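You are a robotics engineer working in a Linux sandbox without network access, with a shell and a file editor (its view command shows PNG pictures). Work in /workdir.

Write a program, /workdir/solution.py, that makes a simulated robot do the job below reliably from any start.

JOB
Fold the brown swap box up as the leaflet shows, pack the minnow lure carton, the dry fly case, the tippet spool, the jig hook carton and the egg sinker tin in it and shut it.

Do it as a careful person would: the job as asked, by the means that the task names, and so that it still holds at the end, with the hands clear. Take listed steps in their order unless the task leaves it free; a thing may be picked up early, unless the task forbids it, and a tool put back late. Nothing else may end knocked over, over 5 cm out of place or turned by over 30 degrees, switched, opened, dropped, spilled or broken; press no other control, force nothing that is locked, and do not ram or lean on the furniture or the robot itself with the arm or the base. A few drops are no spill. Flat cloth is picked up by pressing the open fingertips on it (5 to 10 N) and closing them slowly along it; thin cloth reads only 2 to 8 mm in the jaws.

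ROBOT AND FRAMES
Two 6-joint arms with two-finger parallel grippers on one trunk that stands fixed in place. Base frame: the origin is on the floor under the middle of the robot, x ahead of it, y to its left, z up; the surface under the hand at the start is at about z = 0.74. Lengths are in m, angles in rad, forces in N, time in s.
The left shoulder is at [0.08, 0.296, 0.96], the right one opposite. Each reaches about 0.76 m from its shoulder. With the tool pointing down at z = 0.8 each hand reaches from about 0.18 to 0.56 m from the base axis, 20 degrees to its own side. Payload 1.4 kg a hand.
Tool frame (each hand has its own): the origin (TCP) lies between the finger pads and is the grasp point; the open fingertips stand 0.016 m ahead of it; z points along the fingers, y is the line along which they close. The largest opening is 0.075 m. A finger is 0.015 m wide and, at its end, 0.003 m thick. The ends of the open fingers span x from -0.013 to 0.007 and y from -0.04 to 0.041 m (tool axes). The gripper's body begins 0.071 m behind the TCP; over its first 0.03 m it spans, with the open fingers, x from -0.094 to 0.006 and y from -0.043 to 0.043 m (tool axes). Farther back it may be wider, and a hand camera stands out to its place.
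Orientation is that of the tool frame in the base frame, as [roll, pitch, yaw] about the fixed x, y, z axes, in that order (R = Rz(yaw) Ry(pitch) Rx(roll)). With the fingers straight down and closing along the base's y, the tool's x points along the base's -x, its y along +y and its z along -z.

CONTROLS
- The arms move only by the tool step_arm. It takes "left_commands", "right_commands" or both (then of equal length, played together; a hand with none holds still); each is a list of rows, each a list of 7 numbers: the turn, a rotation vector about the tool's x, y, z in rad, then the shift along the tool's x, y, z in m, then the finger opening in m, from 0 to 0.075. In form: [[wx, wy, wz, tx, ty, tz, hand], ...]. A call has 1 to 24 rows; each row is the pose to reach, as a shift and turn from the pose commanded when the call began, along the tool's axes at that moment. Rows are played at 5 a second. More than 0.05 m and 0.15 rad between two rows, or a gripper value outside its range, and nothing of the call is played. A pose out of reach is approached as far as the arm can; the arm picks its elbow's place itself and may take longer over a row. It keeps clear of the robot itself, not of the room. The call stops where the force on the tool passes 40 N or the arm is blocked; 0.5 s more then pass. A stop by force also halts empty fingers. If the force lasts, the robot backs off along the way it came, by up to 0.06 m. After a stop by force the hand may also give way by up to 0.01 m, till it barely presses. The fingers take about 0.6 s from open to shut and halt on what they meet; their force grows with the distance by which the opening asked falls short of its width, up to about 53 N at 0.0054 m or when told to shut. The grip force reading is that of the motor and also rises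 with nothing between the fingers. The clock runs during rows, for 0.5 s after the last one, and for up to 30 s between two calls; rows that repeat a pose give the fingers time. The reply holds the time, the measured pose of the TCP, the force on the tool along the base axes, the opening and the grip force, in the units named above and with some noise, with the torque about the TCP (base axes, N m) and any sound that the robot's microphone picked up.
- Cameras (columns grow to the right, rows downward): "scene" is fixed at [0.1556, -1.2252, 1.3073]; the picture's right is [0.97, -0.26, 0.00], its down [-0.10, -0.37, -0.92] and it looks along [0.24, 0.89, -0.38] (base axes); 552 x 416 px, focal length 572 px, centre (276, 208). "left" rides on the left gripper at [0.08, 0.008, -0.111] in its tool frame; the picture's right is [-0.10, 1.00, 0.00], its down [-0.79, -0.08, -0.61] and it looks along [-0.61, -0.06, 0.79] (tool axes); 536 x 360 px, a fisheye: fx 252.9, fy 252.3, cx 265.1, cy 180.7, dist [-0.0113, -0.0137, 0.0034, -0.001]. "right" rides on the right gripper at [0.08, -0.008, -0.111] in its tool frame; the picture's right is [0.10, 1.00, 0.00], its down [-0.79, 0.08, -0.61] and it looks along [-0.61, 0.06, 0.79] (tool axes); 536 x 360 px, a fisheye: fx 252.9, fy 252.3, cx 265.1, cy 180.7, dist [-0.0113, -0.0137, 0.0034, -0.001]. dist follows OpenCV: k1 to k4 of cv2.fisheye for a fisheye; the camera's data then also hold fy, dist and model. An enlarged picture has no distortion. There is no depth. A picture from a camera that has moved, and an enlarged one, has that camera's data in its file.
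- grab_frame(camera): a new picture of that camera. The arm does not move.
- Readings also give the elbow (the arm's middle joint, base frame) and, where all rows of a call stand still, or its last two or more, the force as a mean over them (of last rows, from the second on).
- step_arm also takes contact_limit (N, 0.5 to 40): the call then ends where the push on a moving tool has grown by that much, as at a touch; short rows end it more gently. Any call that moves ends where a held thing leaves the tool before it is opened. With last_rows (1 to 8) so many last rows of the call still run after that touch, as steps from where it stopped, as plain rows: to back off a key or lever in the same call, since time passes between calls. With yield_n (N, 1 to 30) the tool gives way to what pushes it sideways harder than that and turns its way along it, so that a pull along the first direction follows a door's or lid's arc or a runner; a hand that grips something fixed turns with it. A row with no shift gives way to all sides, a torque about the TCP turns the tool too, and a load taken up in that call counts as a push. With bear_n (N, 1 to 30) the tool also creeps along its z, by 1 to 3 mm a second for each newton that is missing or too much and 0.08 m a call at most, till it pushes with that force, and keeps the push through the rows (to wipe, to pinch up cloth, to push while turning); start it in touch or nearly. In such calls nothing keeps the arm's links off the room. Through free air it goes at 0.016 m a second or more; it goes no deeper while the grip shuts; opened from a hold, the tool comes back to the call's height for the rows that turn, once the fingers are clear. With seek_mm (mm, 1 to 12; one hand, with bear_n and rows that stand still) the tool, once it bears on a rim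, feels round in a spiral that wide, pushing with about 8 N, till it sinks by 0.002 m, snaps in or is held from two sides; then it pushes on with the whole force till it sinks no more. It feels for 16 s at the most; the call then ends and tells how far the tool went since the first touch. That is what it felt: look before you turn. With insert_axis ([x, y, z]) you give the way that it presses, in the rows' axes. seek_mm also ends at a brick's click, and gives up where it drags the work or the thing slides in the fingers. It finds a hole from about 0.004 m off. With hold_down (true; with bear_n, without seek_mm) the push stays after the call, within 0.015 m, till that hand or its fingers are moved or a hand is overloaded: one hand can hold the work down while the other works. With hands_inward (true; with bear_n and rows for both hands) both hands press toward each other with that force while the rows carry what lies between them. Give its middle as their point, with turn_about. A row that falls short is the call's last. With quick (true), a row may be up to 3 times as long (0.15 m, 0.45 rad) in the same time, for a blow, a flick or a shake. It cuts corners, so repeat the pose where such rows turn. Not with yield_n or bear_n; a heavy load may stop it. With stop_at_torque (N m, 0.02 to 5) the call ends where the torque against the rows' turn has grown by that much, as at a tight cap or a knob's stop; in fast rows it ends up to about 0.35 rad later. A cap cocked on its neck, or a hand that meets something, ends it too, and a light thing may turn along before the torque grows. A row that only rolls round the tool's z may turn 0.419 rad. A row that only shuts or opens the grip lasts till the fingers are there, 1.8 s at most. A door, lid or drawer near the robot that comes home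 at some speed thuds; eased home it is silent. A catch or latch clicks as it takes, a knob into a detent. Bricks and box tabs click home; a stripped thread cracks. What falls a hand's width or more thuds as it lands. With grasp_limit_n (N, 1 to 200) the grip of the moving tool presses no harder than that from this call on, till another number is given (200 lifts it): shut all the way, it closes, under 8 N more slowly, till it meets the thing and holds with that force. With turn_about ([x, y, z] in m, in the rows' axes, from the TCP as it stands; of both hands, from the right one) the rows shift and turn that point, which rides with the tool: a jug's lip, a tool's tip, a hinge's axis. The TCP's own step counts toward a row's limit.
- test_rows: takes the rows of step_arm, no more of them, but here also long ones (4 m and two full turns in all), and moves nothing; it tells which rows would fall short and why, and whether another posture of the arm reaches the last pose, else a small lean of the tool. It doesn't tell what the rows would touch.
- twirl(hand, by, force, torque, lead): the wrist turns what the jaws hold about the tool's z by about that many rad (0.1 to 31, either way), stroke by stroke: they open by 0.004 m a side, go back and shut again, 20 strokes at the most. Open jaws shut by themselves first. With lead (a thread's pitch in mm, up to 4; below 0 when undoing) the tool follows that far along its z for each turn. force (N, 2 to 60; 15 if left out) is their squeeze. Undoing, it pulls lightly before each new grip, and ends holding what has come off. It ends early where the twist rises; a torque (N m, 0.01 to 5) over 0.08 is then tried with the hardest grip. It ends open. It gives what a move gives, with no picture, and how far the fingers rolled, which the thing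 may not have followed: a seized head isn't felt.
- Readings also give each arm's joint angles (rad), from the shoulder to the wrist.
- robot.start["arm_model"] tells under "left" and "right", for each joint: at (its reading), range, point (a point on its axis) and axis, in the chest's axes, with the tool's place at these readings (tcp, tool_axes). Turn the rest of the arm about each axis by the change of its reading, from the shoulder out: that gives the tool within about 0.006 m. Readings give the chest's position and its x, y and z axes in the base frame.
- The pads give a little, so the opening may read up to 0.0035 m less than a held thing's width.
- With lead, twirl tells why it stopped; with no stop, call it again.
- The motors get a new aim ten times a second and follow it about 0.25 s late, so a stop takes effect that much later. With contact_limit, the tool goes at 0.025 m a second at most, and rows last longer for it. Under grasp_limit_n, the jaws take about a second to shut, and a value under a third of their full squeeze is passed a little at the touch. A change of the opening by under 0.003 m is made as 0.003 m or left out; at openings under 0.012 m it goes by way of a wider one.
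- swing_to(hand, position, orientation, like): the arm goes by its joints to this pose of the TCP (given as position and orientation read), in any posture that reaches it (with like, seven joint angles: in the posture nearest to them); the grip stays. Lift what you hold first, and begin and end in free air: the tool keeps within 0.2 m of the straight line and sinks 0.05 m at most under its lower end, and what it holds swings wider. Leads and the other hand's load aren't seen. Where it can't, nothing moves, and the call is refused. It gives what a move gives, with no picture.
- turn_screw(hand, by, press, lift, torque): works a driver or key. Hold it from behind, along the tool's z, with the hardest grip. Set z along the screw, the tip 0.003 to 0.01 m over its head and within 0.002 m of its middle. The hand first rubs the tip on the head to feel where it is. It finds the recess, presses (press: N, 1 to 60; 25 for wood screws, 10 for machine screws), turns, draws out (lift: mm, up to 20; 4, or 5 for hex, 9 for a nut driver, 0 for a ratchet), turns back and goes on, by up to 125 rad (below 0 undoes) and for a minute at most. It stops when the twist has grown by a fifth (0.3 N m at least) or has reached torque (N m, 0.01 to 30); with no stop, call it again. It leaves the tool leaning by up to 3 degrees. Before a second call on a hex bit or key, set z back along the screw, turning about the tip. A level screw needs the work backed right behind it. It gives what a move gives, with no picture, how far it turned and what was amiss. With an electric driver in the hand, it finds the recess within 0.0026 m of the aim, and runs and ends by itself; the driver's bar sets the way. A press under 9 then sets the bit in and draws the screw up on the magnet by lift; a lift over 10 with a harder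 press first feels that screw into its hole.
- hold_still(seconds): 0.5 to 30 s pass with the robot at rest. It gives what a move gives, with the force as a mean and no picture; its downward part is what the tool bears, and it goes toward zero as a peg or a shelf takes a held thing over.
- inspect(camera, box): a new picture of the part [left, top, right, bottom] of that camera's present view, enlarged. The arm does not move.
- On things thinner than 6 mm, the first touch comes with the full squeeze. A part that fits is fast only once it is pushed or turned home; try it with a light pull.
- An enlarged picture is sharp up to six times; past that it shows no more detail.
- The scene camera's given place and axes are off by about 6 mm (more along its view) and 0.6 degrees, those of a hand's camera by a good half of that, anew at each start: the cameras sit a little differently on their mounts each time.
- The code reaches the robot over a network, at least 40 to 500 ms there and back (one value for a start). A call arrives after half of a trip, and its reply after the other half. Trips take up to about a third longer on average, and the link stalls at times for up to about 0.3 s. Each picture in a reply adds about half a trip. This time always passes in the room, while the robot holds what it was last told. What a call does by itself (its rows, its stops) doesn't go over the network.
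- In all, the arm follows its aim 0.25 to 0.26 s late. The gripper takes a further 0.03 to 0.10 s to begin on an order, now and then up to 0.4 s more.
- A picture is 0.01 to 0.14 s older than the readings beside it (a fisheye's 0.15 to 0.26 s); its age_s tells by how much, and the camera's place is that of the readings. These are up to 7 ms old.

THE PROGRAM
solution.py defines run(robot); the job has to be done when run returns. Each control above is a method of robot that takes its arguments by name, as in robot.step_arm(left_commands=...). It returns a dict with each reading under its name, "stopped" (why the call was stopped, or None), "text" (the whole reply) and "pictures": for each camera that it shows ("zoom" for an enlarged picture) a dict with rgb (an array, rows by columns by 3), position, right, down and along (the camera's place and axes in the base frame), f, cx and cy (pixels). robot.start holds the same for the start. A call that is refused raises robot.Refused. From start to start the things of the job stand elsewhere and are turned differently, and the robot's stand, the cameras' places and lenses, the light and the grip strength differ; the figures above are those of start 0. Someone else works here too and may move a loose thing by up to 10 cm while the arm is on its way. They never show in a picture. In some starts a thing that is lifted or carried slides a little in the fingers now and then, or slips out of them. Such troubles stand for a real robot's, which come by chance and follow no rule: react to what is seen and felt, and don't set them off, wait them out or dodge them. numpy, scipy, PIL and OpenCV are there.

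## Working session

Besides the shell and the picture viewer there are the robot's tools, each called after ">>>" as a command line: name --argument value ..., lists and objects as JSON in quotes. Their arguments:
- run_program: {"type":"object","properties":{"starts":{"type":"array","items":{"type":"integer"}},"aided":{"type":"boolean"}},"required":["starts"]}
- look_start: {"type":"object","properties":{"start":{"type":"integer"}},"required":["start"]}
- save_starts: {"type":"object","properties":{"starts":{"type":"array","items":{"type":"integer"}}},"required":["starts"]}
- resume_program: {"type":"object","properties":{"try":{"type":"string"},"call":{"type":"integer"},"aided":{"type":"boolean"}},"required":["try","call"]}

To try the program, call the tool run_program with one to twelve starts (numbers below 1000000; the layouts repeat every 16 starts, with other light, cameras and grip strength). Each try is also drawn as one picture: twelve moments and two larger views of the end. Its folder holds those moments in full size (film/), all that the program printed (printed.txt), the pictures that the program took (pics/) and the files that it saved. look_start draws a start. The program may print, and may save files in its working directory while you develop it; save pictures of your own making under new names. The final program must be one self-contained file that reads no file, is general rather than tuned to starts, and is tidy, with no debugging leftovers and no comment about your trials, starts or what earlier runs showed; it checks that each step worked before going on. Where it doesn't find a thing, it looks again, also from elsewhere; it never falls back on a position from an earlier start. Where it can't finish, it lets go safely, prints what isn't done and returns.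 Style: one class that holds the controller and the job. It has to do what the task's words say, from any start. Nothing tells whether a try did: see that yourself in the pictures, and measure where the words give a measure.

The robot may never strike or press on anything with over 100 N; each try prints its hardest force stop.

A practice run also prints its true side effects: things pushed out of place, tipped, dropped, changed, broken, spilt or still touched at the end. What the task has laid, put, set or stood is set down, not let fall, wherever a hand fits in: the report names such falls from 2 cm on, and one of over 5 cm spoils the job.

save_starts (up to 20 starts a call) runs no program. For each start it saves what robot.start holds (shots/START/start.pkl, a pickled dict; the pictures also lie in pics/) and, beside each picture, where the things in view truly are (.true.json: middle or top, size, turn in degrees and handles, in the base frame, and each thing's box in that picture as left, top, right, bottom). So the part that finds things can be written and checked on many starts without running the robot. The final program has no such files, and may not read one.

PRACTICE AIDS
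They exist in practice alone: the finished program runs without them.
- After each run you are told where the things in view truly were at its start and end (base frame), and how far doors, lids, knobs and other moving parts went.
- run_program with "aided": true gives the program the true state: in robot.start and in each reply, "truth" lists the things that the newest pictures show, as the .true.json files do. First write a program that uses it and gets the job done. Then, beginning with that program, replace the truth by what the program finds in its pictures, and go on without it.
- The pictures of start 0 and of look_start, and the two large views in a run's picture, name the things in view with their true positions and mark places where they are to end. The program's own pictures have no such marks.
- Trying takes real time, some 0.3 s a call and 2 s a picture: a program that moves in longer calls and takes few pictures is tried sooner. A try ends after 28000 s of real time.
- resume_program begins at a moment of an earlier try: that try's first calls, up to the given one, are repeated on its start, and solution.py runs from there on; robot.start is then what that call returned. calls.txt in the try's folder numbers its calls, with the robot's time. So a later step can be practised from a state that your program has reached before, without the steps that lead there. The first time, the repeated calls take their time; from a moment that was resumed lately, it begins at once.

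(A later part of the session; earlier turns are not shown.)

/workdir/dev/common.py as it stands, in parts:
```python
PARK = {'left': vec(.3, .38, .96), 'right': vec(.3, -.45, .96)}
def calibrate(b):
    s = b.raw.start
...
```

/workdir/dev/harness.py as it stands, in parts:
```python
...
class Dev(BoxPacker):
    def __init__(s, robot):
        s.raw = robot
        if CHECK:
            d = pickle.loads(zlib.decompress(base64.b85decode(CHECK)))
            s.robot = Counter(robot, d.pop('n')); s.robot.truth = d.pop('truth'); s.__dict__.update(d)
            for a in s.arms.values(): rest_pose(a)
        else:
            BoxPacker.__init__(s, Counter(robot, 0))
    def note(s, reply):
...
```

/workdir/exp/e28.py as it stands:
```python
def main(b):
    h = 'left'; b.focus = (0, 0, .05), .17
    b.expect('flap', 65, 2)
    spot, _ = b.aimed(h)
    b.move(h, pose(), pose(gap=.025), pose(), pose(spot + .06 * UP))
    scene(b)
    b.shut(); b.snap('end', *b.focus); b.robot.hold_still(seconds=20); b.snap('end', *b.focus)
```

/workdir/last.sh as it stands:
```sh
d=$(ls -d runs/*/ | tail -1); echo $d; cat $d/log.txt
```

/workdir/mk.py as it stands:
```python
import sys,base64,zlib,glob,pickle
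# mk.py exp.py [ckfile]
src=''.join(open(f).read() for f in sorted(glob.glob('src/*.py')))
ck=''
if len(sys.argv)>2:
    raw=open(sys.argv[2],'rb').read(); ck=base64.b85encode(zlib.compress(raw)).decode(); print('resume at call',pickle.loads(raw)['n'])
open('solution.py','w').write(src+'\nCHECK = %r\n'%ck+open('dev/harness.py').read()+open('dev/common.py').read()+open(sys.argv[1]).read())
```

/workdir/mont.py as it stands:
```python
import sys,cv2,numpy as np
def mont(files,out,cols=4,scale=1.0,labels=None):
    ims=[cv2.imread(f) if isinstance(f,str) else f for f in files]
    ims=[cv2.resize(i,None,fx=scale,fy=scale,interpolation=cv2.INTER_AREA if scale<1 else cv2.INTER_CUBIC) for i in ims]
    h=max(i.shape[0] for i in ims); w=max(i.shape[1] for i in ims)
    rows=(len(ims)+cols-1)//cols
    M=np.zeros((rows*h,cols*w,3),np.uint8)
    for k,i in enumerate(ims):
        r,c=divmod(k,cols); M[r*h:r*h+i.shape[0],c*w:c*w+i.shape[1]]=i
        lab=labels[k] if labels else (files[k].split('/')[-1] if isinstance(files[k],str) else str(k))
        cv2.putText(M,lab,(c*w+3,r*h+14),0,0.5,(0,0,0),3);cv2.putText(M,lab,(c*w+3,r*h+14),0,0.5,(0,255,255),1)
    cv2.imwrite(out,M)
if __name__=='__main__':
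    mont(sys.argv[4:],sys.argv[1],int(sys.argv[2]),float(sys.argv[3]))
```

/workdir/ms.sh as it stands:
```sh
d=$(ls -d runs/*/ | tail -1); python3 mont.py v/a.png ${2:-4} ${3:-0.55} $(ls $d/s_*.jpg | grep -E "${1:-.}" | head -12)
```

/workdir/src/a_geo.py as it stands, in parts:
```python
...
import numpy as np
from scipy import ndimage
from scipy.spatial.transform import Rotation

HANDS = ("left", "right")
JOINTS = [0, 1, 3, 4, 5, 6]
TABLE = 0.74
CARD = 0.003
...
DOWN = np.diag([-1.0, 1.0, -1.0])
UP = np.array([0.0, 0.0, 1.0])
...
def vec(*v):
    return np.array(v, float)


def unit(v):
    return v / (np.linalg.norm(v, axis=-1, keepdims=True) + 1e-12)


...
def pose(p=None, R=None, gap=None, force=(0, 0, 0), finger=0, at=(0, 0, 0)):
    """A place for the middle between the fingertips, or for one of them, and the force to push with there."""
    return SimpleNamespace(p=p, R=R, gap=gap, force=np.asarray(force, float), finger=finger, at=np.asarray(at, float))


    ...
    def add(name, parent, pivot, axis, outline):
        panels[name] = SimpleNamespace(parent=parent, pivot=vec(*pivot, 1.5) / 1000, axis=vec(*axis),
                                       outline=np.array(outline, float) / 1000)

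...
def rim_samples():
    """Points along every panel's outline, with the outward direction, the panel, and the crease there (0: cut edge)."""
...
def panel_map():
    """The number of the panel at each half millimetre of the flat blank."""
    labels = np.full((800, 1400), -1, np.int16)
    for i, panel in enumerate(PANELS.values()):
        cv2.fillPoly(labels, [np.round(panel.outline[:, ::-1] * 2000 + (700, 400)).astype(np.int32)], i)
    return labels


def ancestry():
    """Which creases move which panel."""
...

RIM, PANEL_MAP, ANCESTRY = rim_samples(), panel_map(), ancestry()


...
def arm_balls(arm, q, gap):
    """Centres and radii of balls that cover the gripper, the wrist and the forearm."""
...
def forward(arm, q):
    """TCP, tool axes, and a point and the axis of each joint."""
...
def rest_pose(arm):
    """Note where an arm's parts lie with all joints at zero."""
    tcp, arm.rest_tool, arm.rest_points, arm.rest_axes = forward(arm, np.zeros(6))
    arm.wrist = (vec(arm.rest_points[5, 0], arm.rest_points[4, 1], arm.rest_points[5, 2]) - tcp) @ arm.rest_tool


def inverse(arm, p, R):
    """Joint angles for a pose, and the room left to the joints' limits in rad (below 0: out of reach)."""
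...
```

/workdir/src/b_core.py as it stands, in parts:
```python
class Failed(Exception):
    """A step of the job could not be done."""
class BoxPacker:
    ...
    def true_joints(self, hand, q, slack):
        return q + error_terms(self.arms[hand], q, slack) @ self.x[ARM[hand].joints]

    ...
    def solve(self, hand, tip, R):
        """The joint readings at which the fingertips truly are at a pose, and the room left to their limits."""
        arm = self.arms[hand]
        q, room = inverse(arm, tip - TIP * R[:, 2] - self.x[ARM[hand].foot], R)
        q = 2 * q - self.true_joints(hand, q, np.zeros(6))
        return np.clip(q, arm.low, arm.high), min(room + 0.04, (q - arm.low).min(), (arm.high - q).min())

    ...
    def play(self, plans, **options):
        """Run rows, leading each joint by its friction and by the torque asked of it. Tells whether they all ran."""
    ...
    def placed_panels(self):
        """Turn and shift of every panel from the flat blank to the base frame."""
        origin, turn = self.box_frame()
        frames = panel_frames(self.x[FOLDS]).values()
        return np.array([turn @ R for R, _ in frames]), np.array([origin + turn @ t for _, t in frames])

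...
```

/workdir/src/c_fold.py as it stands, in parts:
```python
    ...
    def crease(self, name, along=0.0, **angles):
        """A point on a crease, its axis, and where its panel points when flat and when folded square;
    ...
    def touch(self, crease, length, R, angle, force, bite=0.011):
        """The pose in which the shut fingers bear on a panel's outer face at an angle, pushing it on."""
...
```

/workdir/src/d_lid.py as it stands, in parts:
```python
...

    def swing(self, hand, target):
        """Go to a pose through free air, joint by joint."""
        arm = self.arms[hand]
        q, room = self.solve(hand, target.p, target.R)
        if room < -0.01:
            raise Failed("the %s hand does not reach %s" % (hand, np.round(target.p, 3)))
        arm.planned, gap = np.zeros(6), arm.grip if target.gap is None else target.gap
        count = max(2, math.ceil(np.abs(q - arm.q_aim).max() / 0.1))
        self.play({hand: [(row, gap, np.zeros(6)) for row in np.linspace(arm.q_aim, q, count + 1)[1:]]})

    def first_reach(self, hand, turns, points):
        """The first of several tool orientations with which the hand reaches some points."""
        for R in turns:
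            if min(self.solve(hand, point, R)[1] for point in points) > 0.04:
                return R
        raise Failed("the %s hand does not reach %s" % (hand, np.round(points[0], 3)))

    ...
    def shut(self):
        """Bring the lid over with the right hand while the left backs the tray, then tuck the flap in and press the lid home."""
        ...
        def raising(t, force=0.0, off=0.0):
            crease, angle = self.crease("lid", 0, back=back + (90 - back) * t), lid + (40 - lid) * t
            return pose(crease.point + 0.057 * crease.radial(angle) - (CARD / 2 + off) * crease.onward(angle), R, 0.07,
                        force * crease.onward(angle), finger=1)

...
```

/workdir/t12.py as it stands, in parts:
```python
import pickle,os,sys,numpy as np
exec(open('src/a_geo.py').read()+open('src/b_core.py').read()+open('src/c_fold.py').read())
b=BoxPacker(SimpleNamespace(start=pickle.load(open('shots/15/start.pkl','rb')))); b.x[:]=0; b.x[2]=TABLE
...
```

```bash
cd /workdir && cat /tmp/dry/log.txt | cut -c1-150 | grep -v '^    '
```

```text
# 603 ready right t 13.1 tip [  -4.5 -168.4   35. ] miss [-4.5  2.9 -7.7] [-0.3  1.   0.5] F [0. 0. 0.] gap 0.07 grip 0
# 605 raised right t 19.7 tip [ -2.3 -58.8  58.6] miss [-2.1  5.8 -1.4] [-0.4 -0.7  0.9] F [0. 0. 0.] gap 0.07 grip 0
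# 607 over right t 26.3 tip [ -1.5 -45.6  46.1] miss [-1.5  7.2 -1.9] [-0.5 -0.2  0.8] F [0. 0. 0.] gap 0.07 grip 0
# 611 facing left t 32.5 tip [ 1.7 82.  74.8] miss [ 1.6 -2.2 -5. ] [ 0.6 -0.4  0.2] F [0. 0. 0.] gap 0.0 grip 0
# 613 bent left t 39.1 tip [ -0.7  -9.3 106. ] miss [ -0.7 -75.3  34.6] [-14.5  -3.   -3.4] F [0. 0. 0.] gap 0.0 grip 0
# 614  right t 39.1 tip [-3.6 -2.9 67.7] miss [-3.7 49.9 19.7] [ 9.4 -0.1  2.5] F [0. 0. 0.] gap 0.07 grip 0
   clearance right -2 at call 615
# 615 tucked left t 43.3 tip [-1.   6.1 67.7] miss [ -1.  -65.5  19.8] [-13.6  -2.1  -3.5] F [0. 0. 0.] gap 0.0 grip 0
# 616  right t 43.3 tip [-4.2  2.2 49.9] miss [-4.2 52.7  6.5] [9.6 0.8 1.9] F [0. 0. 0.] gap 0.07 grip 0
   clearance right 3 at call 617
# 617 freed left t 47.5 tip [ 2.  82.1 55.3] miss [1.9 0.3 5.4] [-1.1 -0.4 -0.2] F [0. 0. 0.] gap 0.0 grip 0
# 618  right t 47.5 tip [-10.4 -60.1  19. ] miss [-10.4 -10.  -23.3] [-4.5  2.   0.6] F [0. 0. 0.] gap 0.07 grip 0
# 620 down left t 54.2 tip [-8.6 75.7 19.7] miss [ -8.7  15.7 -27.3] [ 3.3  2.1 -0.2] F [0. 0. 0.] gap 0.0 grip 0
# 620 down5 left t 54.2 tip [-8.6 75.7 19.7] miss [ -8.7  15.7 -27.3] [ 3.3  2.1 -0.2] F [0. 0. 0.] gap 0.0 grip 0
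# 623 home left t 55.3 tip [-19.   94.6  -6.2] miss [-19.2  34.5 -53.3] [ 8.3  3.6 -0.5] F [0. 0. 0.] gap 0.0 grip 0
```

>>> resume_program --try "runs/047_start15" --call 597 --aided true

```text
start 15: the program ran to its end; ended at 1246 s after 48 calls; force stops 0; side effects: swap box is still touched; swap box flap is still touched; picture: runs/048_start15/film.png
truly, at the start (base frame, m): brown swap box middle [0.4, -0.09, 0.741], turned -180.0 degrees; minnow lure carton middle [0.505, 0.23, 0.76], turned -90.0 degrees; brown swap box inside top [0.4, -0.092, 0.743], turned -180.0 degrees; dry fly case middle [0.42, 0.27, 0.757], turned -90.0 degrees; tippet spool middle [0.49, 0.136, 0.757], turned 102.0 degrees; jig hook carton middle [0.42, 0.178, 0.757], turned -90.0 degrees; egg sinker tin middle [0.339, 0.27, 0.758], turned 23.0 degrees; brown swap box right side middle [0.277, -0.09, 0.741], turned to 0.0 degrees (shut 90.0, open 0.0); brown swap box right front ear middle [0.277, 0.015, 0.741], turned to -0.0 degrees (shut 90.0, open 0.0); brown swap box front wall middle [0.4, 0.013, 0.741], turned to -0.0 degrees (shut 90.0, open 0.0); brown swap box right back ear middle [0.277, -0.193, 0.741], turned to 0.0 degrees (shut 90.0, open 0.0); brown swap box wall top middle [0.4, 0.038, 0.741], turned to -0.0 degrees (shut 90.0, open 0.0); brown swap box inner wall middle [0.4, 0.062, 0.741], turned to 0.0 degrees (shut 90.0, open 0.0); brown swap box back wall middle [0.4, -0.194, 0.741], turned to -0.0 degrees (shut 90.0, open 0.0); swap goods board middle [0.4, 0.23, 0.744], turned -90.0 degrees; brown swap box right lid wing middle [0.287, -0.294, 0.741], turned to 0.0 degrees (shut 90.0, open 0.0)
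truly, at the end (base frame, m): brown swap box middle [0.446, -0.016, 0.87], turned 179.0 degrees; brown swap box inside top [0.445, -0.017, 0.869], turned 179.0 degrees; dry fly case middle [0.42, 0.27, 0.757], turned -90.0 degrees; tippet spool middle [0.49, 0.136, 0.757], turned 102.0 degrees; jig hook carton middle [0.42, 0.178, 0.757], turned -90.0 degrees; egg sinker tin middle [0.339, 0.27, 0.758], turned 23.0 degrees; brown swap box lid flap middle [0.433, -0.194, 0.845], turned to 71.3 degrees (shut 90.0, open 0.0); brown swap box right back ear middle [0.344, -0.031, 0.826], turned to 88.1 degrees (shut 90.0, open 0.0); brown swap box back wall middle [0.411, -0.031, 0.788], turned to 71.8 degrees (shut 90.0, open 0.0); brown swap box right side middle [0.352, -0.037, 0.908], turned to 89.4 degrees (shut 90.0, open 0.0); brown swap box lid middle [0.417, -0.122, 0.805], turned to 42.1 degrees (shut 90.0, open 0.0); brown swap box right lid wing middle [0.334, -0.118, 0.858], turned to 88.9 degrees (shut 90.0, open 0.0); brown swap box inner wall middle [0.474, -0.044, 0.938], turned to 96.3 degrees (shut 90.0, open 0.0); brown swap box left back ear middle [0.486, -0.033, 0.766], turned to 88.1 degrees (shut 90.0, open 0.0); brown swap box right front ear middle [0.407, -0.042, 0.97], turned to 89.5 degrees (shut 90.0, open 0.0); brown swap box front wall middle [0.477, -0.043, 0.944], turned to 89.4 degrees (shut 90.0, open 0.0)
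truly, parts that move: brown swap box right side turns from 90 (shut) to 0 (open) degrees: 0 at the start, 0 to 89.5 on the way, 89.4 at the end; brown swap box right front ear turns from 90 (shut) to 0 (open) degrees: -0 at the start, -0 to 89.8 on the way, 89.5 at the end; brown swap box front wall turns from 90 (shut) to 0 (open) degrees: -0 at the start, -0 to 90.4 on the way, 89.4 at the end; brown swap box right back ear turns from 90 (shut) to 0 (open) degrees: 0 at the start, 0 to 90.1 on the way, 88.1 at the end; brown swap box wall top turns from 90 (shut) to 0 (open) degrees: -0 at the start, -0 to 83.1 on the way, 82.7 at the end; brown swap box inner wall turns from 90 (shut) to 0 (open) degrees: 0 at the start, 0 to 97.7 on the way, 96.3 at the end; brown swap box back wall turns from 90 (shut) to 0 (open) degrees: -0 at the start, -0 to 90.6 on the way, 71.8 at the end; brown swap box right lid wing turns from 90 (shut) to 0 (open) degrees: 0 at the start, 0 to 89 on the way, 88.9 at the end
```

```bash
cd /workdir && sh last.sh | cut -c1-200; sh ms.sh 'ready|raised|over|facing|bent|tucked|freed|down\.|home|end' 4 0.55
```

```text
runs/048_start15/
  fit 0599_scene 0.89 482 shift [0.  0.1 0. ] top 80/82 inner 99/96
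# 613 ready right t 1173.2 tip [  -5.  -171.8   38.2] miss [-5.  -0.5 -4.5] [0.5 1.  1.1] F [-1.7  1.1  2.2] gap 0.0702 grip 0.1
    ready front 89 inner 96 lid 11 flap 64 bearN 85 fearN 90 wingN 89 sideN 90 top 82 ([0.445, -0.022, 0.79], 178.0, 37)
# 615 raised right t 1176.7 tip [  4.8 -78.3  63.3] miss [  5.  -13.7   3.4] [ 1.  -0.2 -2. ] F [  3.3 -12.6   2.9] gap 0.0702 grip 0.4
    raised back 41 front 89 inner 96 lid 28 flap 93 fearN 90 wingN 89 sideN 90 top 82 ([0.449, -0.017, 0.795], 178.0, 41)
# 617 over right t 1180.3 tip [  6.8 -65.9  54.8] miss [  6.8 -13.1   6.7] [-0.5 -0.9 -1.2] F [ 1.5 -9.8  5.5] gap 0.0706 grip 1.6
    over back 44 front 89 inner 96 lid 43 flap 108 fearN 90 wingN 89 sideN 90 top 82 ([0.451, -0.014, 0.798], 179.0, 44)
# 626 facing left t 1189.8 tip [ 1.3 84.4 84.2] miss [1.3 0.1 4.3] [ 0.  -0.1  0.1] F [ 7.1 -3.6 -1.7] gap 0.0 grip 39.3
    facing back 82 front 89 inner 96 lid 30 flap 65 fearN 90 wingN 89 sideN 90 top 82 ([0.444, -0.014, 0.826], 180.0, 82)
# 628 bent left t 1193.3 tip [ 1.  45.3 85.4] miss [  0.9 -20.7  14.1] [-4.5 -0.8 -0.5] F [-4.1 12.5  2. ] gap 0.0 grip 39.4
    bent back 90 front 89 inner 96 lid 54 flap 67 fearN 90 wingN 89 sideN 90 top 82 ([0.443, -0.045, 0.833], -179.0, 110)
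# 629  right t 1193.3 tip [  1.  -32.9  63.2] miss [ 1.  19.8 15.2] [ 5.2 -0.2  0. ] F [ 2.2 -8.6  0.5] gap 0.0698 grip 0.1
# 630 tucked left t 1195.6 tip [ 3.3 47.4 68.1] miss [  3.3 -24.2  20.2] [-6.2 -0.5 -0.7] F [-1.4  8.3  5.9] gap 0.0 grip 39.4
    tucked back 91 front 89 inner 96 lid 52 flap 100 bearN 90 wingN 89 sideN 90 top 83 ([0.445, -0.043, 0.825], -179.0, 94)
# 631  right t 1195.6 tip [  2.1 -16.9  67.9] miss [ 2.1 33.6 24.4] [10.4  0.1  0.1] F [-4.1 -9.7  8. ] gap 0.0702 grip 0.2
# 632 freed left t 1198.0 tip [ 3.4 80.6 53.8] miss [ 3.4 -1.2  3.9] [-1.3 -0.7 -0.4] F [ 7.6 -5.  -0.6] gap 0.0 grip 38.8
    freed back 84 front 89 inner 96 lid 32 flap 85 bearN 89 fearN 90 wingN 89 sideN 90 ([0.446, -0.015, 0.827], 178.0, 90)
# 633  right t 1198.0 tip [ -5.2 -53.9  32.5] miss [-5.1 -3.8 -9.9] [-1.1  1.4 -0.1] F [-0.8 -0.9  2.5] gap 0.0702 grip 0.4
# 635 down left t 1202.8 tip [-8.  79.7 27.4] miss [ -8.1  19.6 -19.7] [4.8 1.9 0.4] F [-0.6  1.4  1.7] gap 0.0 grip 39.0
# 635 down5 left t 1202.8 tip [-8.  79.7 27.4] miss [ -8.1  19.6 -19.7] [4.8 1.9 0.4] F [-0.6  1.4  1.7] gap 0.0 grip 39.0
    down5 back 90 inner 96 bearF 90 wingF 89 lid 31 flap 68 bearN 90 wingN 89 sideN 89 ([0.437, -0.021, 0.828], -179.0, 98)
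# 638 home left t 1219.7 tip [-14.5  91.1   3.4] miss [-14.7  31.  -43.7] [8.2 2.9 0.6] F [1.4 1.  2.1] gap 0.0 grip 39.2
    home back 88 bearF 89 wingF 89 lid 33 flap 68 bearN 89 wingN 89 sideN 89 top 83 ([0.437, -0.019, 0.829], -180.0, 97)
    end back 72 inner 96 bearF 88 lid 42 flap 71 bearN 88 fearN 90 wingN 89 sideN 89 ([0.446, -0.016, 0.87], 179.0, 93)
    end back 72 inner 96 bearF 88 lid 42 flap 71 bearN 88 fearN 90 wingN 89 sideN 89 ([0.446, -0.016, 0.87], 179.0, 93)
```

View /workdir/v/a.png

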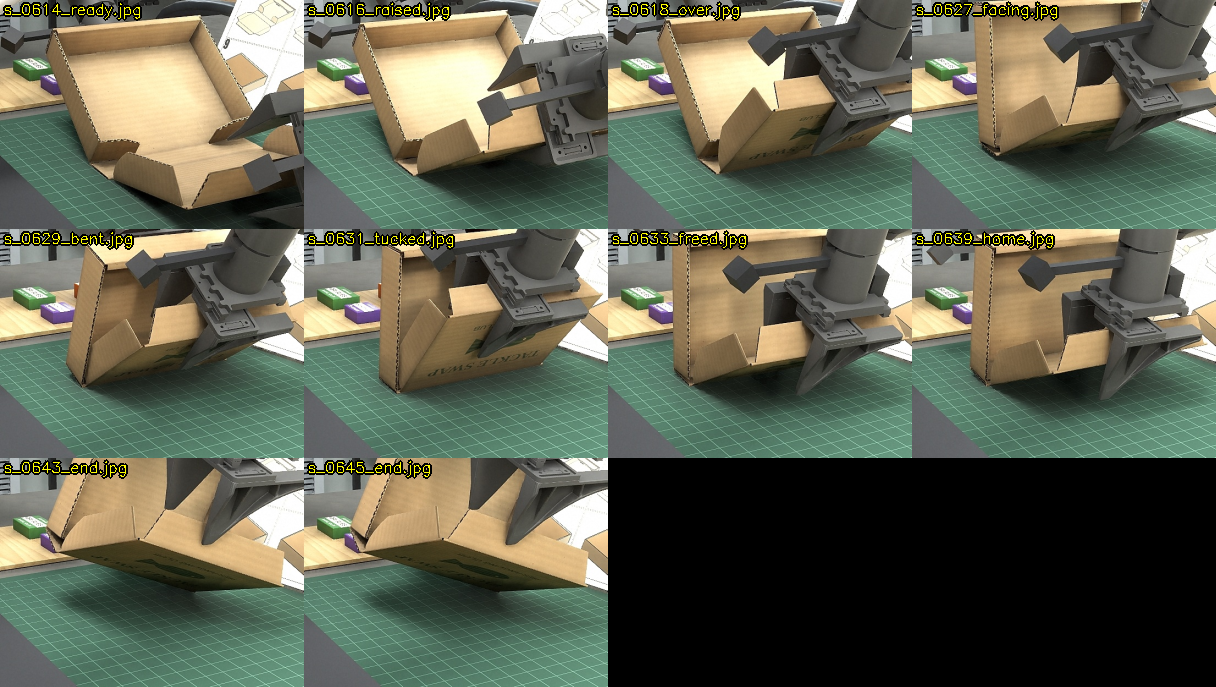

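```bash
cd /workdir && python3 - <<'E'
s=open('src/a_geo.py').read()
s=s.replace('''RIM, PANEL_MAP, ANCESTRY = rim_samples(), panel_map(), ancestry()
''','''def face_samples():
    """Points all over the flat blank, and their panels."""
    rows, columns = np.mgrid[:800:24, :1400:24].reshape(2, -1)
    panel = np.r_[PANEL_MAP[rows, columns], RIM.panel[::2]]
    point = np.r_[np.c_[rows / 2000 - 0.2, columns / 2000 - 0.35, np.full(len(rows), CARD / 2)], RIM.point[::2]]
    return SimpleNamespace(point=point[panel >= 0], panel=panel[panel >= 0])


RIM, PANEL_MAP, ANCESTRY = rim_samples(), panel_map(), ancestry()
FACES = face_samples()
''')
s=s.replace('''from scipy import ndimage
''','''from scipy import ndimage
from scipy.sparse.csgraph import dijkstra
from scipy.spatial import cKDTree
''')
open('src/a_geo.py','w').write(s)
s=open('src/d_lid.py').read()
a=s.index('    def swing'); b=s.index('    def first_reach')
s=s[:a]+'''    def surroundings(self, hand):
        """A function that tells the room between an arm at some joint angles and all that it may not touch."""
        turns, shifts = self.placed_panels()
        card = cKDTree(np.einsum("nij,nj->ni", turns[FACES.panel], FACES.point) + shifts[FACES.panel])
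        arm, other = self.arms[hand], HANDS[hand == "left"]
        others, sizes = arm_balls(self.arms[other], self.true_joints(other, self.arms[other].q, np.zeros(6)), self.arms[other].gap)
        error = self.true_joints(hand, arm.q, np.zeros(6)) - arm.q

        def room(q, gap):
            balls, radii = arm_balls(arm, q + error, gap)
            x, y, z = balls.T
            distances = [card.query(balls)[0] - CARD, z - np.where(y > self.goods_from, TABLE + 0.035, TABLE),
                         (self.easel - balls) @ EASEL, np.maximum(x - 0.165, z - 0.862),
                         (np.linalg.norm(balls[:, None] - others, axis=2) - sizes).min(1)]
            return (np.min(distances, 0) - radii).min()

        return room

    def swing(self, hand, target, margin=0.02):
        """Go to a pose through free air, joint by joint, by way of other poses where something is in the way."""
        arm, room = self.arms[hand], self.surroundings(hand)
        goal, reach = self.solve(hand, target.p - target.R @ (target.at + vec(0, target.finger * (target.gap or 0) / 2, 0)), target.R)
        if reach < -0.01:
            raise Failed("the %s hand does not reach %s" % (hand, np.round(target.p, 3)))
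        gap = arm.grip if target.gap is None else target.gap
        nodes, widest = [arm.q_aim, goal], max(gap, arm.grip)
        for q in nodes[:2]:
            p, R = forward(arm, q)[:2]
            for back, rise in ((0.05, 0), (0.12, 0), (0.2, 0), (0, 0.06), (0, 0.15), (0.1, 0.1), (0.12, 0.2), (0.2, 0.12)):
                via, reach = inverse(arm, p - back * R[:, 2] + rise * UP, R)
                if reach > 0 and room(via, widest) > margin:
                    nodes.append(via)
        nodes.append(self.solve(hand, PARK[hand], DOWN)[0])
        needs = [min(margin, room(q, widest) - 0.003) for q in nodes]
        cost = np.linalg.norm((np.array(nodes)[:, None] - nodes) * (1, 1, 1, 0.5, 0.5, 0.3), axis=2) + 0.05
        checked = set()
        while True:
            lengths, before = dijkstra(cost, indices=1, return_predecessors=True)
            if np.isinf(lengths[0]):
                raise Failed("the %s hand finds no free way to %s" % (hand, np.round(target.p, 3)))
            route = [0]
            while route[-1] != 1:
                route.append(before[route[-1]])
            for i, j in set(zip(route, route[1:])) - checked:
                span = np.abs(nodes[i] - nodes[j]).max()
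                if any(room(nodes[i] + (nodes[j] - nodes[i]) * t, widest) < min(margin, needs[i] + 0.06 * t * span, needs[j] + 0.06 * (1 - t) * span)
                       for t in np.linspace(0, 1, 3 + int(span / 0.04))[1:-1]):
                    cost[i, j] = cost[j, i] = np.inf
                    break
                checked.add((i, j))
            else:
                break
        rows = [q for i, j in zip(route, route[1:]) for q in
                [*np.linspace(nodes[i], nodes[j], 2 + int(np.abs(nodes[i] - nodes[j]).max() / 0.1))[1:], nodes[j]]]
        arm.planned = np.zeros(6)
        self.remark("route", route, np.round(needs[:2], 3))
        self.play({hand: [(q, gap, np.zeros(6)) for q in rows]})

'''+s[b:]
open('src/d_lid.py','w').write(s)
s=open('src/a_geo.py').read()
s=s.replace('''def unit(v):''','''PARK = {"left": vec(0.3, 0.4, 0.98), "right": vec(0.3, -0.45, 0.98)}
EASEL = vec(0.84, 0, -0.54)


def unit(v):''')
open('src/a_geo.py','w').write(s)
s=open('dev/common.py').read()
s=s.replace("PARK = {'left': vec(.3, .38, .96), 'right': vec(.3, -.45, .96)}\n","")
open('dev/common.py','w').write(s)
s=open('dev/harness.py').read()
s=s.replace("            for a in s.arms.values(): rest_pose(a)\n","            for a in s.arms.values(): rest_pose(a)\n            s.__dict__.setdefault('easel', vec(.59, 0, TABLE)); s.__dict__.setdefault('goods_from', .1)\n")
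open('dev/harness.py','w').write(s)
E
python3 mk.py exp/e28.py runs/047_start15/ck_flap.pkl && time python3 dry.py; grep remark /tmp/dry/log.txt
```

```text
resume at call 597
   clearance right -2 at call 616
   clearance right 3 at call 618
dry ok 631 calls 64 s
  remark route [0, np.int32(8), np.int32(1)] [0.02 0.02]
  remark route [0, np.int32(4), np.int32(7), np.int32(1)] [ 0.02  -0.007]
real	0m0.966s
user	0m0.969s
sys	0m0.092s
```

```bash
cd /workdir && python3 - <<'E'
s=open('src/d_lid.py').read()
s=s.replace('''            return pose(crease.point + 0.057 * crease.radial(angle) - (CARD / 2 + off) * crease.onward(angle), R, 0.07,
                        force * crease.onward(angle), finger=1)''','''            spot = crease.point + 0.057 * crease.radial(angle) - CARD / 2 * crease.onward(angle) - off * turn[:, 1]
            return pose(spot, R, min(0.07, 0.02 + 0.1 * t), force * crease.onward(angle), finger=1)''')
open('src/d_lid.py','w').write(s)
E
python3 mk.py exp/e28.py runs/047_start15/ck_flap.pkl && time python3 dry.py; grep remark /tmp/dry/log.txt
```

```text
resume at call 597
   clearance right -2 at call 616
   clearance right 3 at call 618
dry ok 631 calls 65 s
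  remark route [0, np.int32(8), np.int32(1)] [0.02 0.02]
  remark route [0, np.int32(4), np.int32(7), np.int32(6), np.int32(1)] [0.02  0.005]
real	0m0.849s
user	0m0.941s
sys	0m0.073s
```

>>> resume_program --try "runs/047_start15" --call 597 --aided true

```text
start 15: the program ran to its end; ended at 1250 s after 49 calls; force stops 0; side effects: none; picture: runs/049_start15/film.png
truly, at the start (base frame, m): brown swap box middle [0.4, -0.09, 0.741], turned -180.0 degrees; minnow lure carton middle [0.505, 0.23, 0.76], turned -90.0 degrees; brown swap box inside top [0.4, -0.092, 0.743], turned -180.0 degrees; dry fly case middle [0.42, 0.27, 0.757], turned -90.0 degrees; tippet spool middle [0.49, 0.136, 0.757], turned 102.0 degrees; jig hook carton middle [0.42, 0.178, 0.757], turned -90.0 degrees; egg sinker tin middle [0.339, 0.27, 0.758], turned 23.0 degrees; brown swap box right side middle [0.277, -0.09, 0.741], turned to 0.0 degrees (shut 90.0, open 0.0); brown swap box right front ear middle [0.277, 0.015, 0.741], turned to -0.0 degrees (shut 90.0, open 0.0); brown swap box front wall middle [0.4, 0.013, 0.741], turned to -0.0 degrees (shut 90.0, open 0.0); brown swap box right back ear middle [0.277, -0.193, 0.741], turned to 0.0 degrees (shut 90.0, open 0.0); brown swap box wall top middle [0.4, 0.038, 0.741], turned to -0.0 degrees (shut 90.0, open 0.0); brown swap box inner wall middle [0.4, 0.062, 0.741], turned to 0.0 degrees (shut 90.0, open 0.0); brown swap box back wall middle [0.4, -0.194, 0.741], turned to -0.0 degrees (shut 90.0, open 0.0); swap goods board middle [0.4, 0.23, 0.744], turned -90.0 degrees; brown swap box right lid wing middle [0.287, -0.294, 0.741], turned to 0.0 degrees (shut 90.0, open 0.0)
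truly, at the end (base frame, m): brown swap box middle [0.417, -0.083, 0.741], turned -180.0 degrees; minnow lure carton middle [0.505, 0.23, 0.76], turned -90.0 degrees; brown swap box inside top [0.417, -0.085, 0.743], turned -180.0 degrees; dry fly case middle [0.42, 0.27, 0.757], turned -90.0 degrees; tippet spool middle [0.49, 0.136, 0.757], turned 102.0 degrees; jig hook carton middle [0.42, 0.178, 0.757], turned -90.0 degrees; egg sinker tin middle [0.339, 0.27, 0.758], turned 23.0 degrees; brown swap box wall top middle [0.417, -0.005, 0.785], turned to 82.4 degrees (shut 90.0, open 0.0); brown swap box inner wall middle [0.417, -0.009, 0.764], turned to 96.5 degrees (shut 90.0, open 0.0); brown swap box front wall middle [0.417, -0.002, 0.763], turned to 89.4 degrees (shut 90.0, open 0.0); brown swap box lid flap middle [0.417, -0.013, 0.761], turned to 84.3 degrees (shut 90.0, open 0.0); brown swap box back wall middle [0.417, -0.166, 0.763], turned to 87.2 degrees (shut 90.0, open 0.0); brown swap box lid middle [0.417, -0.09, 0.781], turned to 95.3 degrees (shut 90.0, open 0.0); brown swap box right front ear middle [0.342, -0.005, 0.763], turned to 89.5 degrees (shut 90.0, open 0.0); brown swap box right back ear middle [0.34, -0.162, 0.763], turned to 89.3 degrees (shut 90.0, open 0.0); brown swap box left back ear middle [0.494, -0.162, 0.763], turned to 89.3 degrees (shut 90.0, open 0.0)
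truly, parts that move: brown swap box right side turns from 90 (shut) to 0 (open) degrees: 0 at the start, 0 to 89.6 on the way, 89.6 at the end; brown swap box right front ear turns from 90 (shut) to 0 (open) degrees: -0 at the start, -0 to 89.8 on the way, 89.5 at the end; brown swap box front wall turns from 90 (shut) to 0 (open) degrees: -0 at the start, -0 to 90.4 on the way, 89.4 at the end; brown swap box right back ear turns from 90 (shut) to 0 (open) degrees: 0 at the start, 0 to 90.1 on the way, 89.3 at the end; brown swap box wall top turns from 90 (shut) to 0 (open) degrees: -0 at the start, -0 to 83.1 on the way, 82.4 at the end; brown swap box inner wall turns from 90 (shut) to 0 (open) degrees: 0 at the start, 0 to 97.6 on the way, 96.5 at the end; brown swap box back wall turns from 90 (shut) to 0 (open) degrees: -0 at the start, -0 to 90.6 on the way, 87.2 at the end; brown swap box right lid wing turns from 90 (shut) to 0 (open) degrees: 0 at the start, 0 to 88.9 on the way, 87.5 at the end
```

```bash
cd /workdir && sh last.sh | cut -c1-200; sh ms.sh 'ready|raised|over|facing|bent|tucked|freed|down5|home|end' 4 0.55
```

```text
runs/049_start15/
  fit 0599_scene 0.92 483 shift [-0.  0.  0.] top 80/82 inner 99/96
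  remark route [0, np.int32(8), np.int32(1)] [0.02 0.02]
  remark route [0, np.int32(4), np.int32(7), np.int32(6), np.int32(1)] [0.02  0.005]
# 614 ready right t 1177.2 tip [   1.6 -156.9   55.6] miss [  1.6   2.  -10.6] [ 0.5 -0.9  1.3] F [-7.7  3.7  2.7] gap 0.0202 grip 0.1
    ready back 46 front 89 inner 96 wingF 89 lid 13 flap 65 fearN 90 wingN 89 top 82 ([0.416, -0.088, 0.741], -180.0, 0)
# 616 raised right t 1180.7 tip [ -4.  -62.9  62. ] miss [-3.9  1.7  2.1] [ 2.8  0.8 -0.2] F [ 4.2 -5.4 -0.8] gap 0.0706 grip 1.1
    raised back 91 front 90 inner 97 bearF 90 lid 34 bearN 90 fearN 90 wingN 89 top 82 ([0.417, -0.087, 0.741], -179.0, 0)
# 618 over right t 1184.2 tip [ -4.  -49.4  47.2] miss [-3.9  3.4 -0.8] [2.  1.1 0.2] F [ 0.2 -3.  -0.8] gap 0.0706 grip 0.0
    over back 91 front 90 inner 96 bearF 90 lid 70 flap 65 bearN 90 fearN 90 top 82 ([0.417, -0.087, 0.741], -179.0, 0)
# 627 facing left t 1193.6 tip [ 1.3 83.9 80.8] miss [ 1.2 -0.4  0.8] [ 0.3 -0.4 -0.2] F [0.2 0.5 0.1] gap 0.0 grip 39.5
    facing back 91 front 89 inner 96 bearF 90 lid 71 flap 65 bearN 90 fearN 90 top 82 ([0.417, -0.086, 0.741], -179.0, 0)
# 629 bent left t 1197.1 tip [ 3.2 59.5 78.3] miss [ 3.2 -6.5  7. ] [-1.5 -0.6  0.2] F [-0.4 15.   2.1] gap 0.0 grip 38.8
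    bent back 85 front 89 inner 96 bearF 89 lid 76 flap 122 bearN 89 fearN 90 top 82 ([0.419, -0.084, 0.741], -180.0, 0)
# 630  right t 1197.1 tip [ -2.9 -45.9  49.1] miss [-2.9  6.8  1.1] [ 2.2  1.1 -0.1] F [ -1.6 -12.   -0.8] gap 0.0713 grip 4.2
# 631 tucked left t 1199.4 tip [ 3.  62.1 52.4] miss [ 2.9 -9.5  4.5] [-2.2 -0.7 -0.4] F [-3.3 12.3  3.7] gap 0.0 grip 38.9
    tucked back 87 front 89 inner 96 bearF 89 lid 89 flap 114 bearN 89 fearN 90 top 82 ([0.419, -0.085, 0.75], -180.0, 6)
# 632  right t 1199.4 tip [ -3.  -45.5  42.8] miss [-3.   5.  -0.6] [ 2.1  1.1 -0.3] F [ -5.7 -12.8   1. ] gap 0.0713 grip 5.7
# 633 freed left t 1201.7 tip [-0.8 82.5 46.8] miss [-0.9  0.7 -3.1] [ 0.4 -0.  -0.4] F [ 4.7 -2.8 -0.5] gap 0.0 grip 39.1
    freed back 86 front 89 inner 96 bearF 89 lid 88 flap 90 bearN 89 fearN 90 top 82 ([0.417, -0.083, 0.741], -180.0, 0)
# 634  right t 1201.7 tip [ -4.7 -46.4  37.8] miss [-4.7  3.7 -4.6] [1.8 1.6 0.3] F [-2.2  0.5  4. ] gap 0.0706 grip 0.8
# 636 down left t 1206.4 tip [-6.3 66.9 37.8] miss [-6.3  6.8 -9.3] [ 1.7  1.2 -0.3] F [ 0.8 -1.2  5.6] gap 0.0 grip 39.6
# 636 down5 left t 1206.4 tip [-6.3 66.9 37.8] miss [-6.3  6.8 -9.3] [ 1.7  1.2 -0.3] F [ 0.8 -1.2  5.6] gap 0.0 grip 39.6
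    down5 back 88 front 89 inner 96 bearF 90 lid 95 flap 85 bearN 90 fearN 90 top 82 ([0.417, -0.083, 0.741], -180.0, 0)
# 639 home left t 1223.3 tip [-6.5 67.7 35.9] miss [ -6.6   7.7 -11.1] [ 2.   1.2 -0.4] F [-5.8  2.7 12. ] gap 0.0 grip 39.4
    home back 87 front 89 inner 96 bearF 90 lid 95 flap 84 bearN 90 fearN 90 top 82 ([0.417, -0.083, 0.741], -180.0, 0)
    end back 87 front 89 inner 96 bearF 89 lid 95 flap 84 bearN 89 fearN 90 top 82 ([0.417, -0.083, 0.741], -180.0, 0)
    end back 87 front 89 inner 96 bearF 89 lid 95 flap 84 bearN 89 fearN 90 top 82 ([0.417, -0.083, 0.741], -180.0, 0)
```

View /workdir/v/a.png

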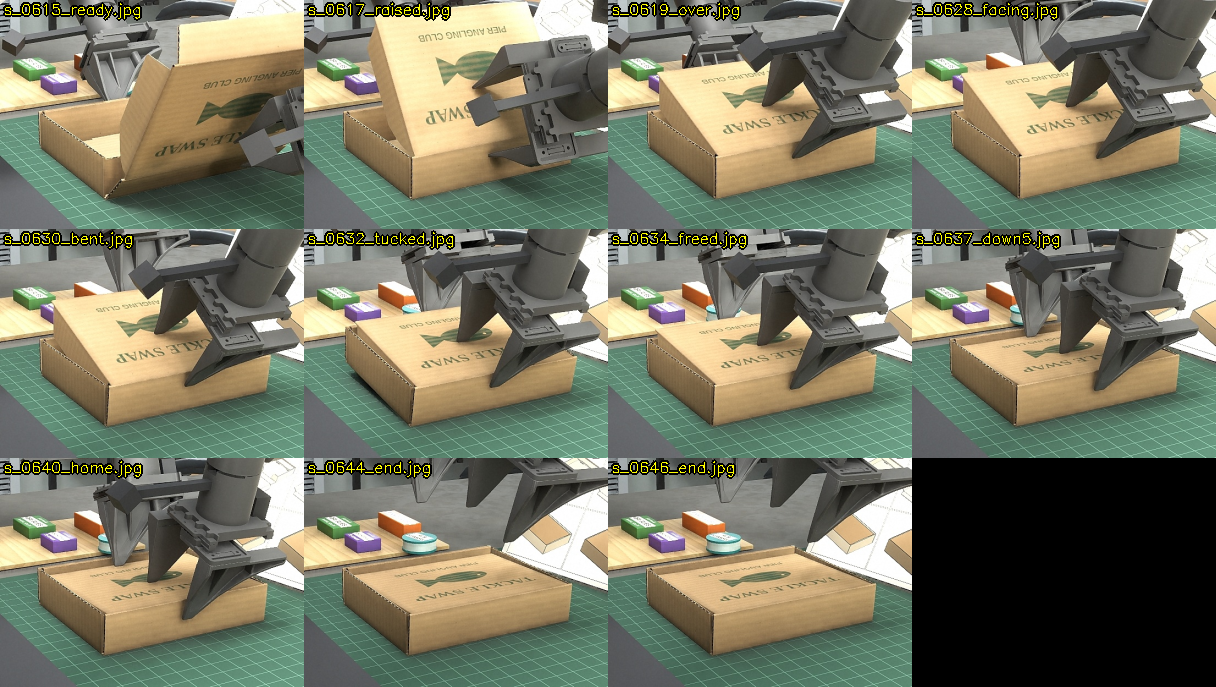

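```bash
cd /workdir
ls -la --time-style=full-iso runs/04[5-9]_start15/log.txt | cut -c30-; for f in e19 e21 e25 e26; do echo "== $f"; cat exp/$f.py; done; ls exp; cat t8.py
```

```text
 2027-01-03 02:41:46.424191740 +0000 runs/045_start15/log.txt
 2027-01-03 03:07:41.307272571 +0000 runs/046_start15/log.txt
 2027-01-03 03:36:54.728094684 +0000 runs/047_start15/log.txt
 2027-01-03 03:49:03.263038112 +0000 runs/048_start15/log.txt
 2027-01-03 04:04:48.668330039 +0000 runs/049_start15/log.txt
== e19
def main(b):
    h = 'right'
    b.expect('bearF', -18, 3); b.expect('sideN', 87, 2); b.expect('sideF', 88, 2)
    b.fold_ear(h, 'bearN'); look(b, h, bearN=(80, 15), sideN=(b.angle('sideN') - 5, 3))
    b.move(h, pose(b.world((.03, -.15, .1))))
    b.fold_ear(h, 'bearF'); look(b, h, bearF=(80, 15), sideF=(b.angle('sideF') - 5, 3))
    b.move(h, pose(b.world((-.03, -.15, .1))))
    b.unhold('left'); b.move('left', pose(b.world((0, .16, .12))))
    b.hold(h, (0, -.045), lean(75, 35, 75), 20); h = 'left'
    b.move(h, pose(b.world((.1, .14, .1)), lean(-50, 30, -50))); look(b, h)
    b.fold_ear(h, 'fearF'); look(b, h, fearF=(80, 15), sideF=(b.angle('sideF'), 3))
    b.square_side(h, 'sideF', .05)
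    b.move(h, pose(b.world((-.08, .16, .1))))
    b.fold_ear(h, 'fearN'); look(b, h, fearN=(80, 15), sideN=(b.angle('sideN'), 3), sideF=(87, 3))
    b.move(h, pose(b.world((0, .22, .12)), lean(-80, 35, -20))); b.unhold('right'); b.snap('ears'); b.mark('fears')
    look(b, 'right'); look(b, 'left')
    b.roll_front(h, 'right'); b.snap('end'); b.mark('front')
== e21
def main(b):
    h = 'left'
    look(b, 'right'); look(b, 'left')
    b.raise_front(h, 'right'); b.mark('raised')
    b.roll_front(h); b.snap('end'); b.mark('front')
== e25
def fine(b, tag):
    b.snap(tag, (0, .075, .02), .13); T = b.robot.truth; a = b.arms['left']
    log('   FINE', tag, [T[k]['now'] for k in ('front wall', 'wall top', 'inner wall', 'left front ear')], 'gap', a.gap, b.robot.last['left_grip_force'], (b.local(b.tool('left')[0]) * 1e3).round(), np.degrees(unrot(b.tool('left')[1] @ DOWN.T)).round(1))
def main(b):
    h = 'left'; turn = b.box_frame()[1]
    b.expect('front', 90, 1); b.expect('top', 70, 2); b.expect('inner', 108, 2)
    R = turn @ lean(0, 8, 0)
    b.move(h, pose(b.world((0, .077, .06)), R, .035), pose(b.world((0, .077, .01))), step=.012)
    for tilt in (0, 5, 10):
        Rt = turn @ rx(tilt) @ lean(0, 8, 0)
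        b.move(h, pose(b.world((0, .078, .01)), Rt, 0), *[pose(force=-8 * UP)] * 5, grasp_limit_n=200); fine(b, 'sq%d' % tilt)
        b.robot.hold_still(seconds=4); fine(b, 'held%d' % tilt)
        for lim in (35, 25):
            b.move(h, *[pose(force=-20 * UP)] * 4, grasp_limit_n=lim); fine(b, 'lim%d' % lim)
        b.move(h, pose(R=R), pose(gap=.02), pose(b.world((0, .078, .01))), grasp_limit_n=200); fine(b, 'open%d' % tilt)
    b.move(h, pose(b.world((0, .078, .07)), lean(0, 15, 0))); fine(b, 'end'); b.mark('pressed')
== e26
def main(b):
    h = 'left'; b.focus = (0, -.08, .07), .22
    b.grip_front(h)
    b.raise_back('right', h); b.snap('raised', *b.focus)
    b.expect('back', 55, 8); b.expect('lid', 20, 8); lid_truth(b); b.loosen(.006, 3)
    scene(b); b.mark('lid')
    if not hasattr(b, 'dry') and b.angle('back') < 35: return
    b.swing('right', pose(b.world((0, -.25, .28)), lean(30, 35)))
    b.shift_tray(h, .41, b.x[1] + .01, -42); scene(b, back=(b.angle('back'), 3), lid=(b.angle('lid'), 3)); b.mark('turned')
    b.twist_wing('right', 'wingF'); b.snap('F', *b.focus)
    scene(b, wingF=(85, 15), back=(b.angle('back'), 3), lid=(b.angle('lid'), 3))
    b.twist_wing('right', 'wingN'); b.snap('N', *b.focus)
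    scene(b, wingN=(85, 15), back=(b.angle('back'), 3), lid=(b.angle('lid'), 3)); b.mark('wings')
e10.py
e11.py
e11b.py
e12.py
e13.py
e14.py
e15.py
e16.py
e17.py
e18.py
e19.py
e20.py
e21.py
e22.py
e23.py
e24.py
e25.py
e26.py
e27.py
e28.py
e4.py
e5.py
e6.py
e7.py
e8.py
e9.py
exec(open('src/a_geo.py').read()+open('src/b_core.py').read())
import pickle,json,time
from types import SimpleNamespace as NS
for i in range(16):
    s=pickle.load(open(f'shots/{i}/start.pkl','rb'))
    o=[t for t in json.load(open(f'shots/{i}/pics/000_scene.true.json'))['things'] if t['name']=='brown swap box'][0]['centre']
    b=BoxPacker(NS(start=s)); t=time.time()
    V={c:b.view(c,s['pictures'][c]) for c in ('scene','right')}
    sc=b.find_blank([V['right']]); e0=((b.x[:2]-o[:2])*1e3).round(),np.degrees(b.x[5]).round()
    sc=b.find_blank(V.values()); e=((b.x[:2]-o[:2])*1e3).round(),np.degrees(b.x[5]).round()
    sh=[b.fit_box(V['right']),b.fit_box(V['scene'])]
    r=b.fit(V['right'],b.finger_edges,[14,8,4,2,2])
    print(i,round(sc,2),e0,e,np.round(sh,2),((b.x[:2]-o[:2])*1e3).round(),np.degrees(b.x[5]).round(1),len(r),r.std().round(2),(b.x[ARM['right'].mount][3:]*1e3).round(1),round(time.time()-t,1))
```

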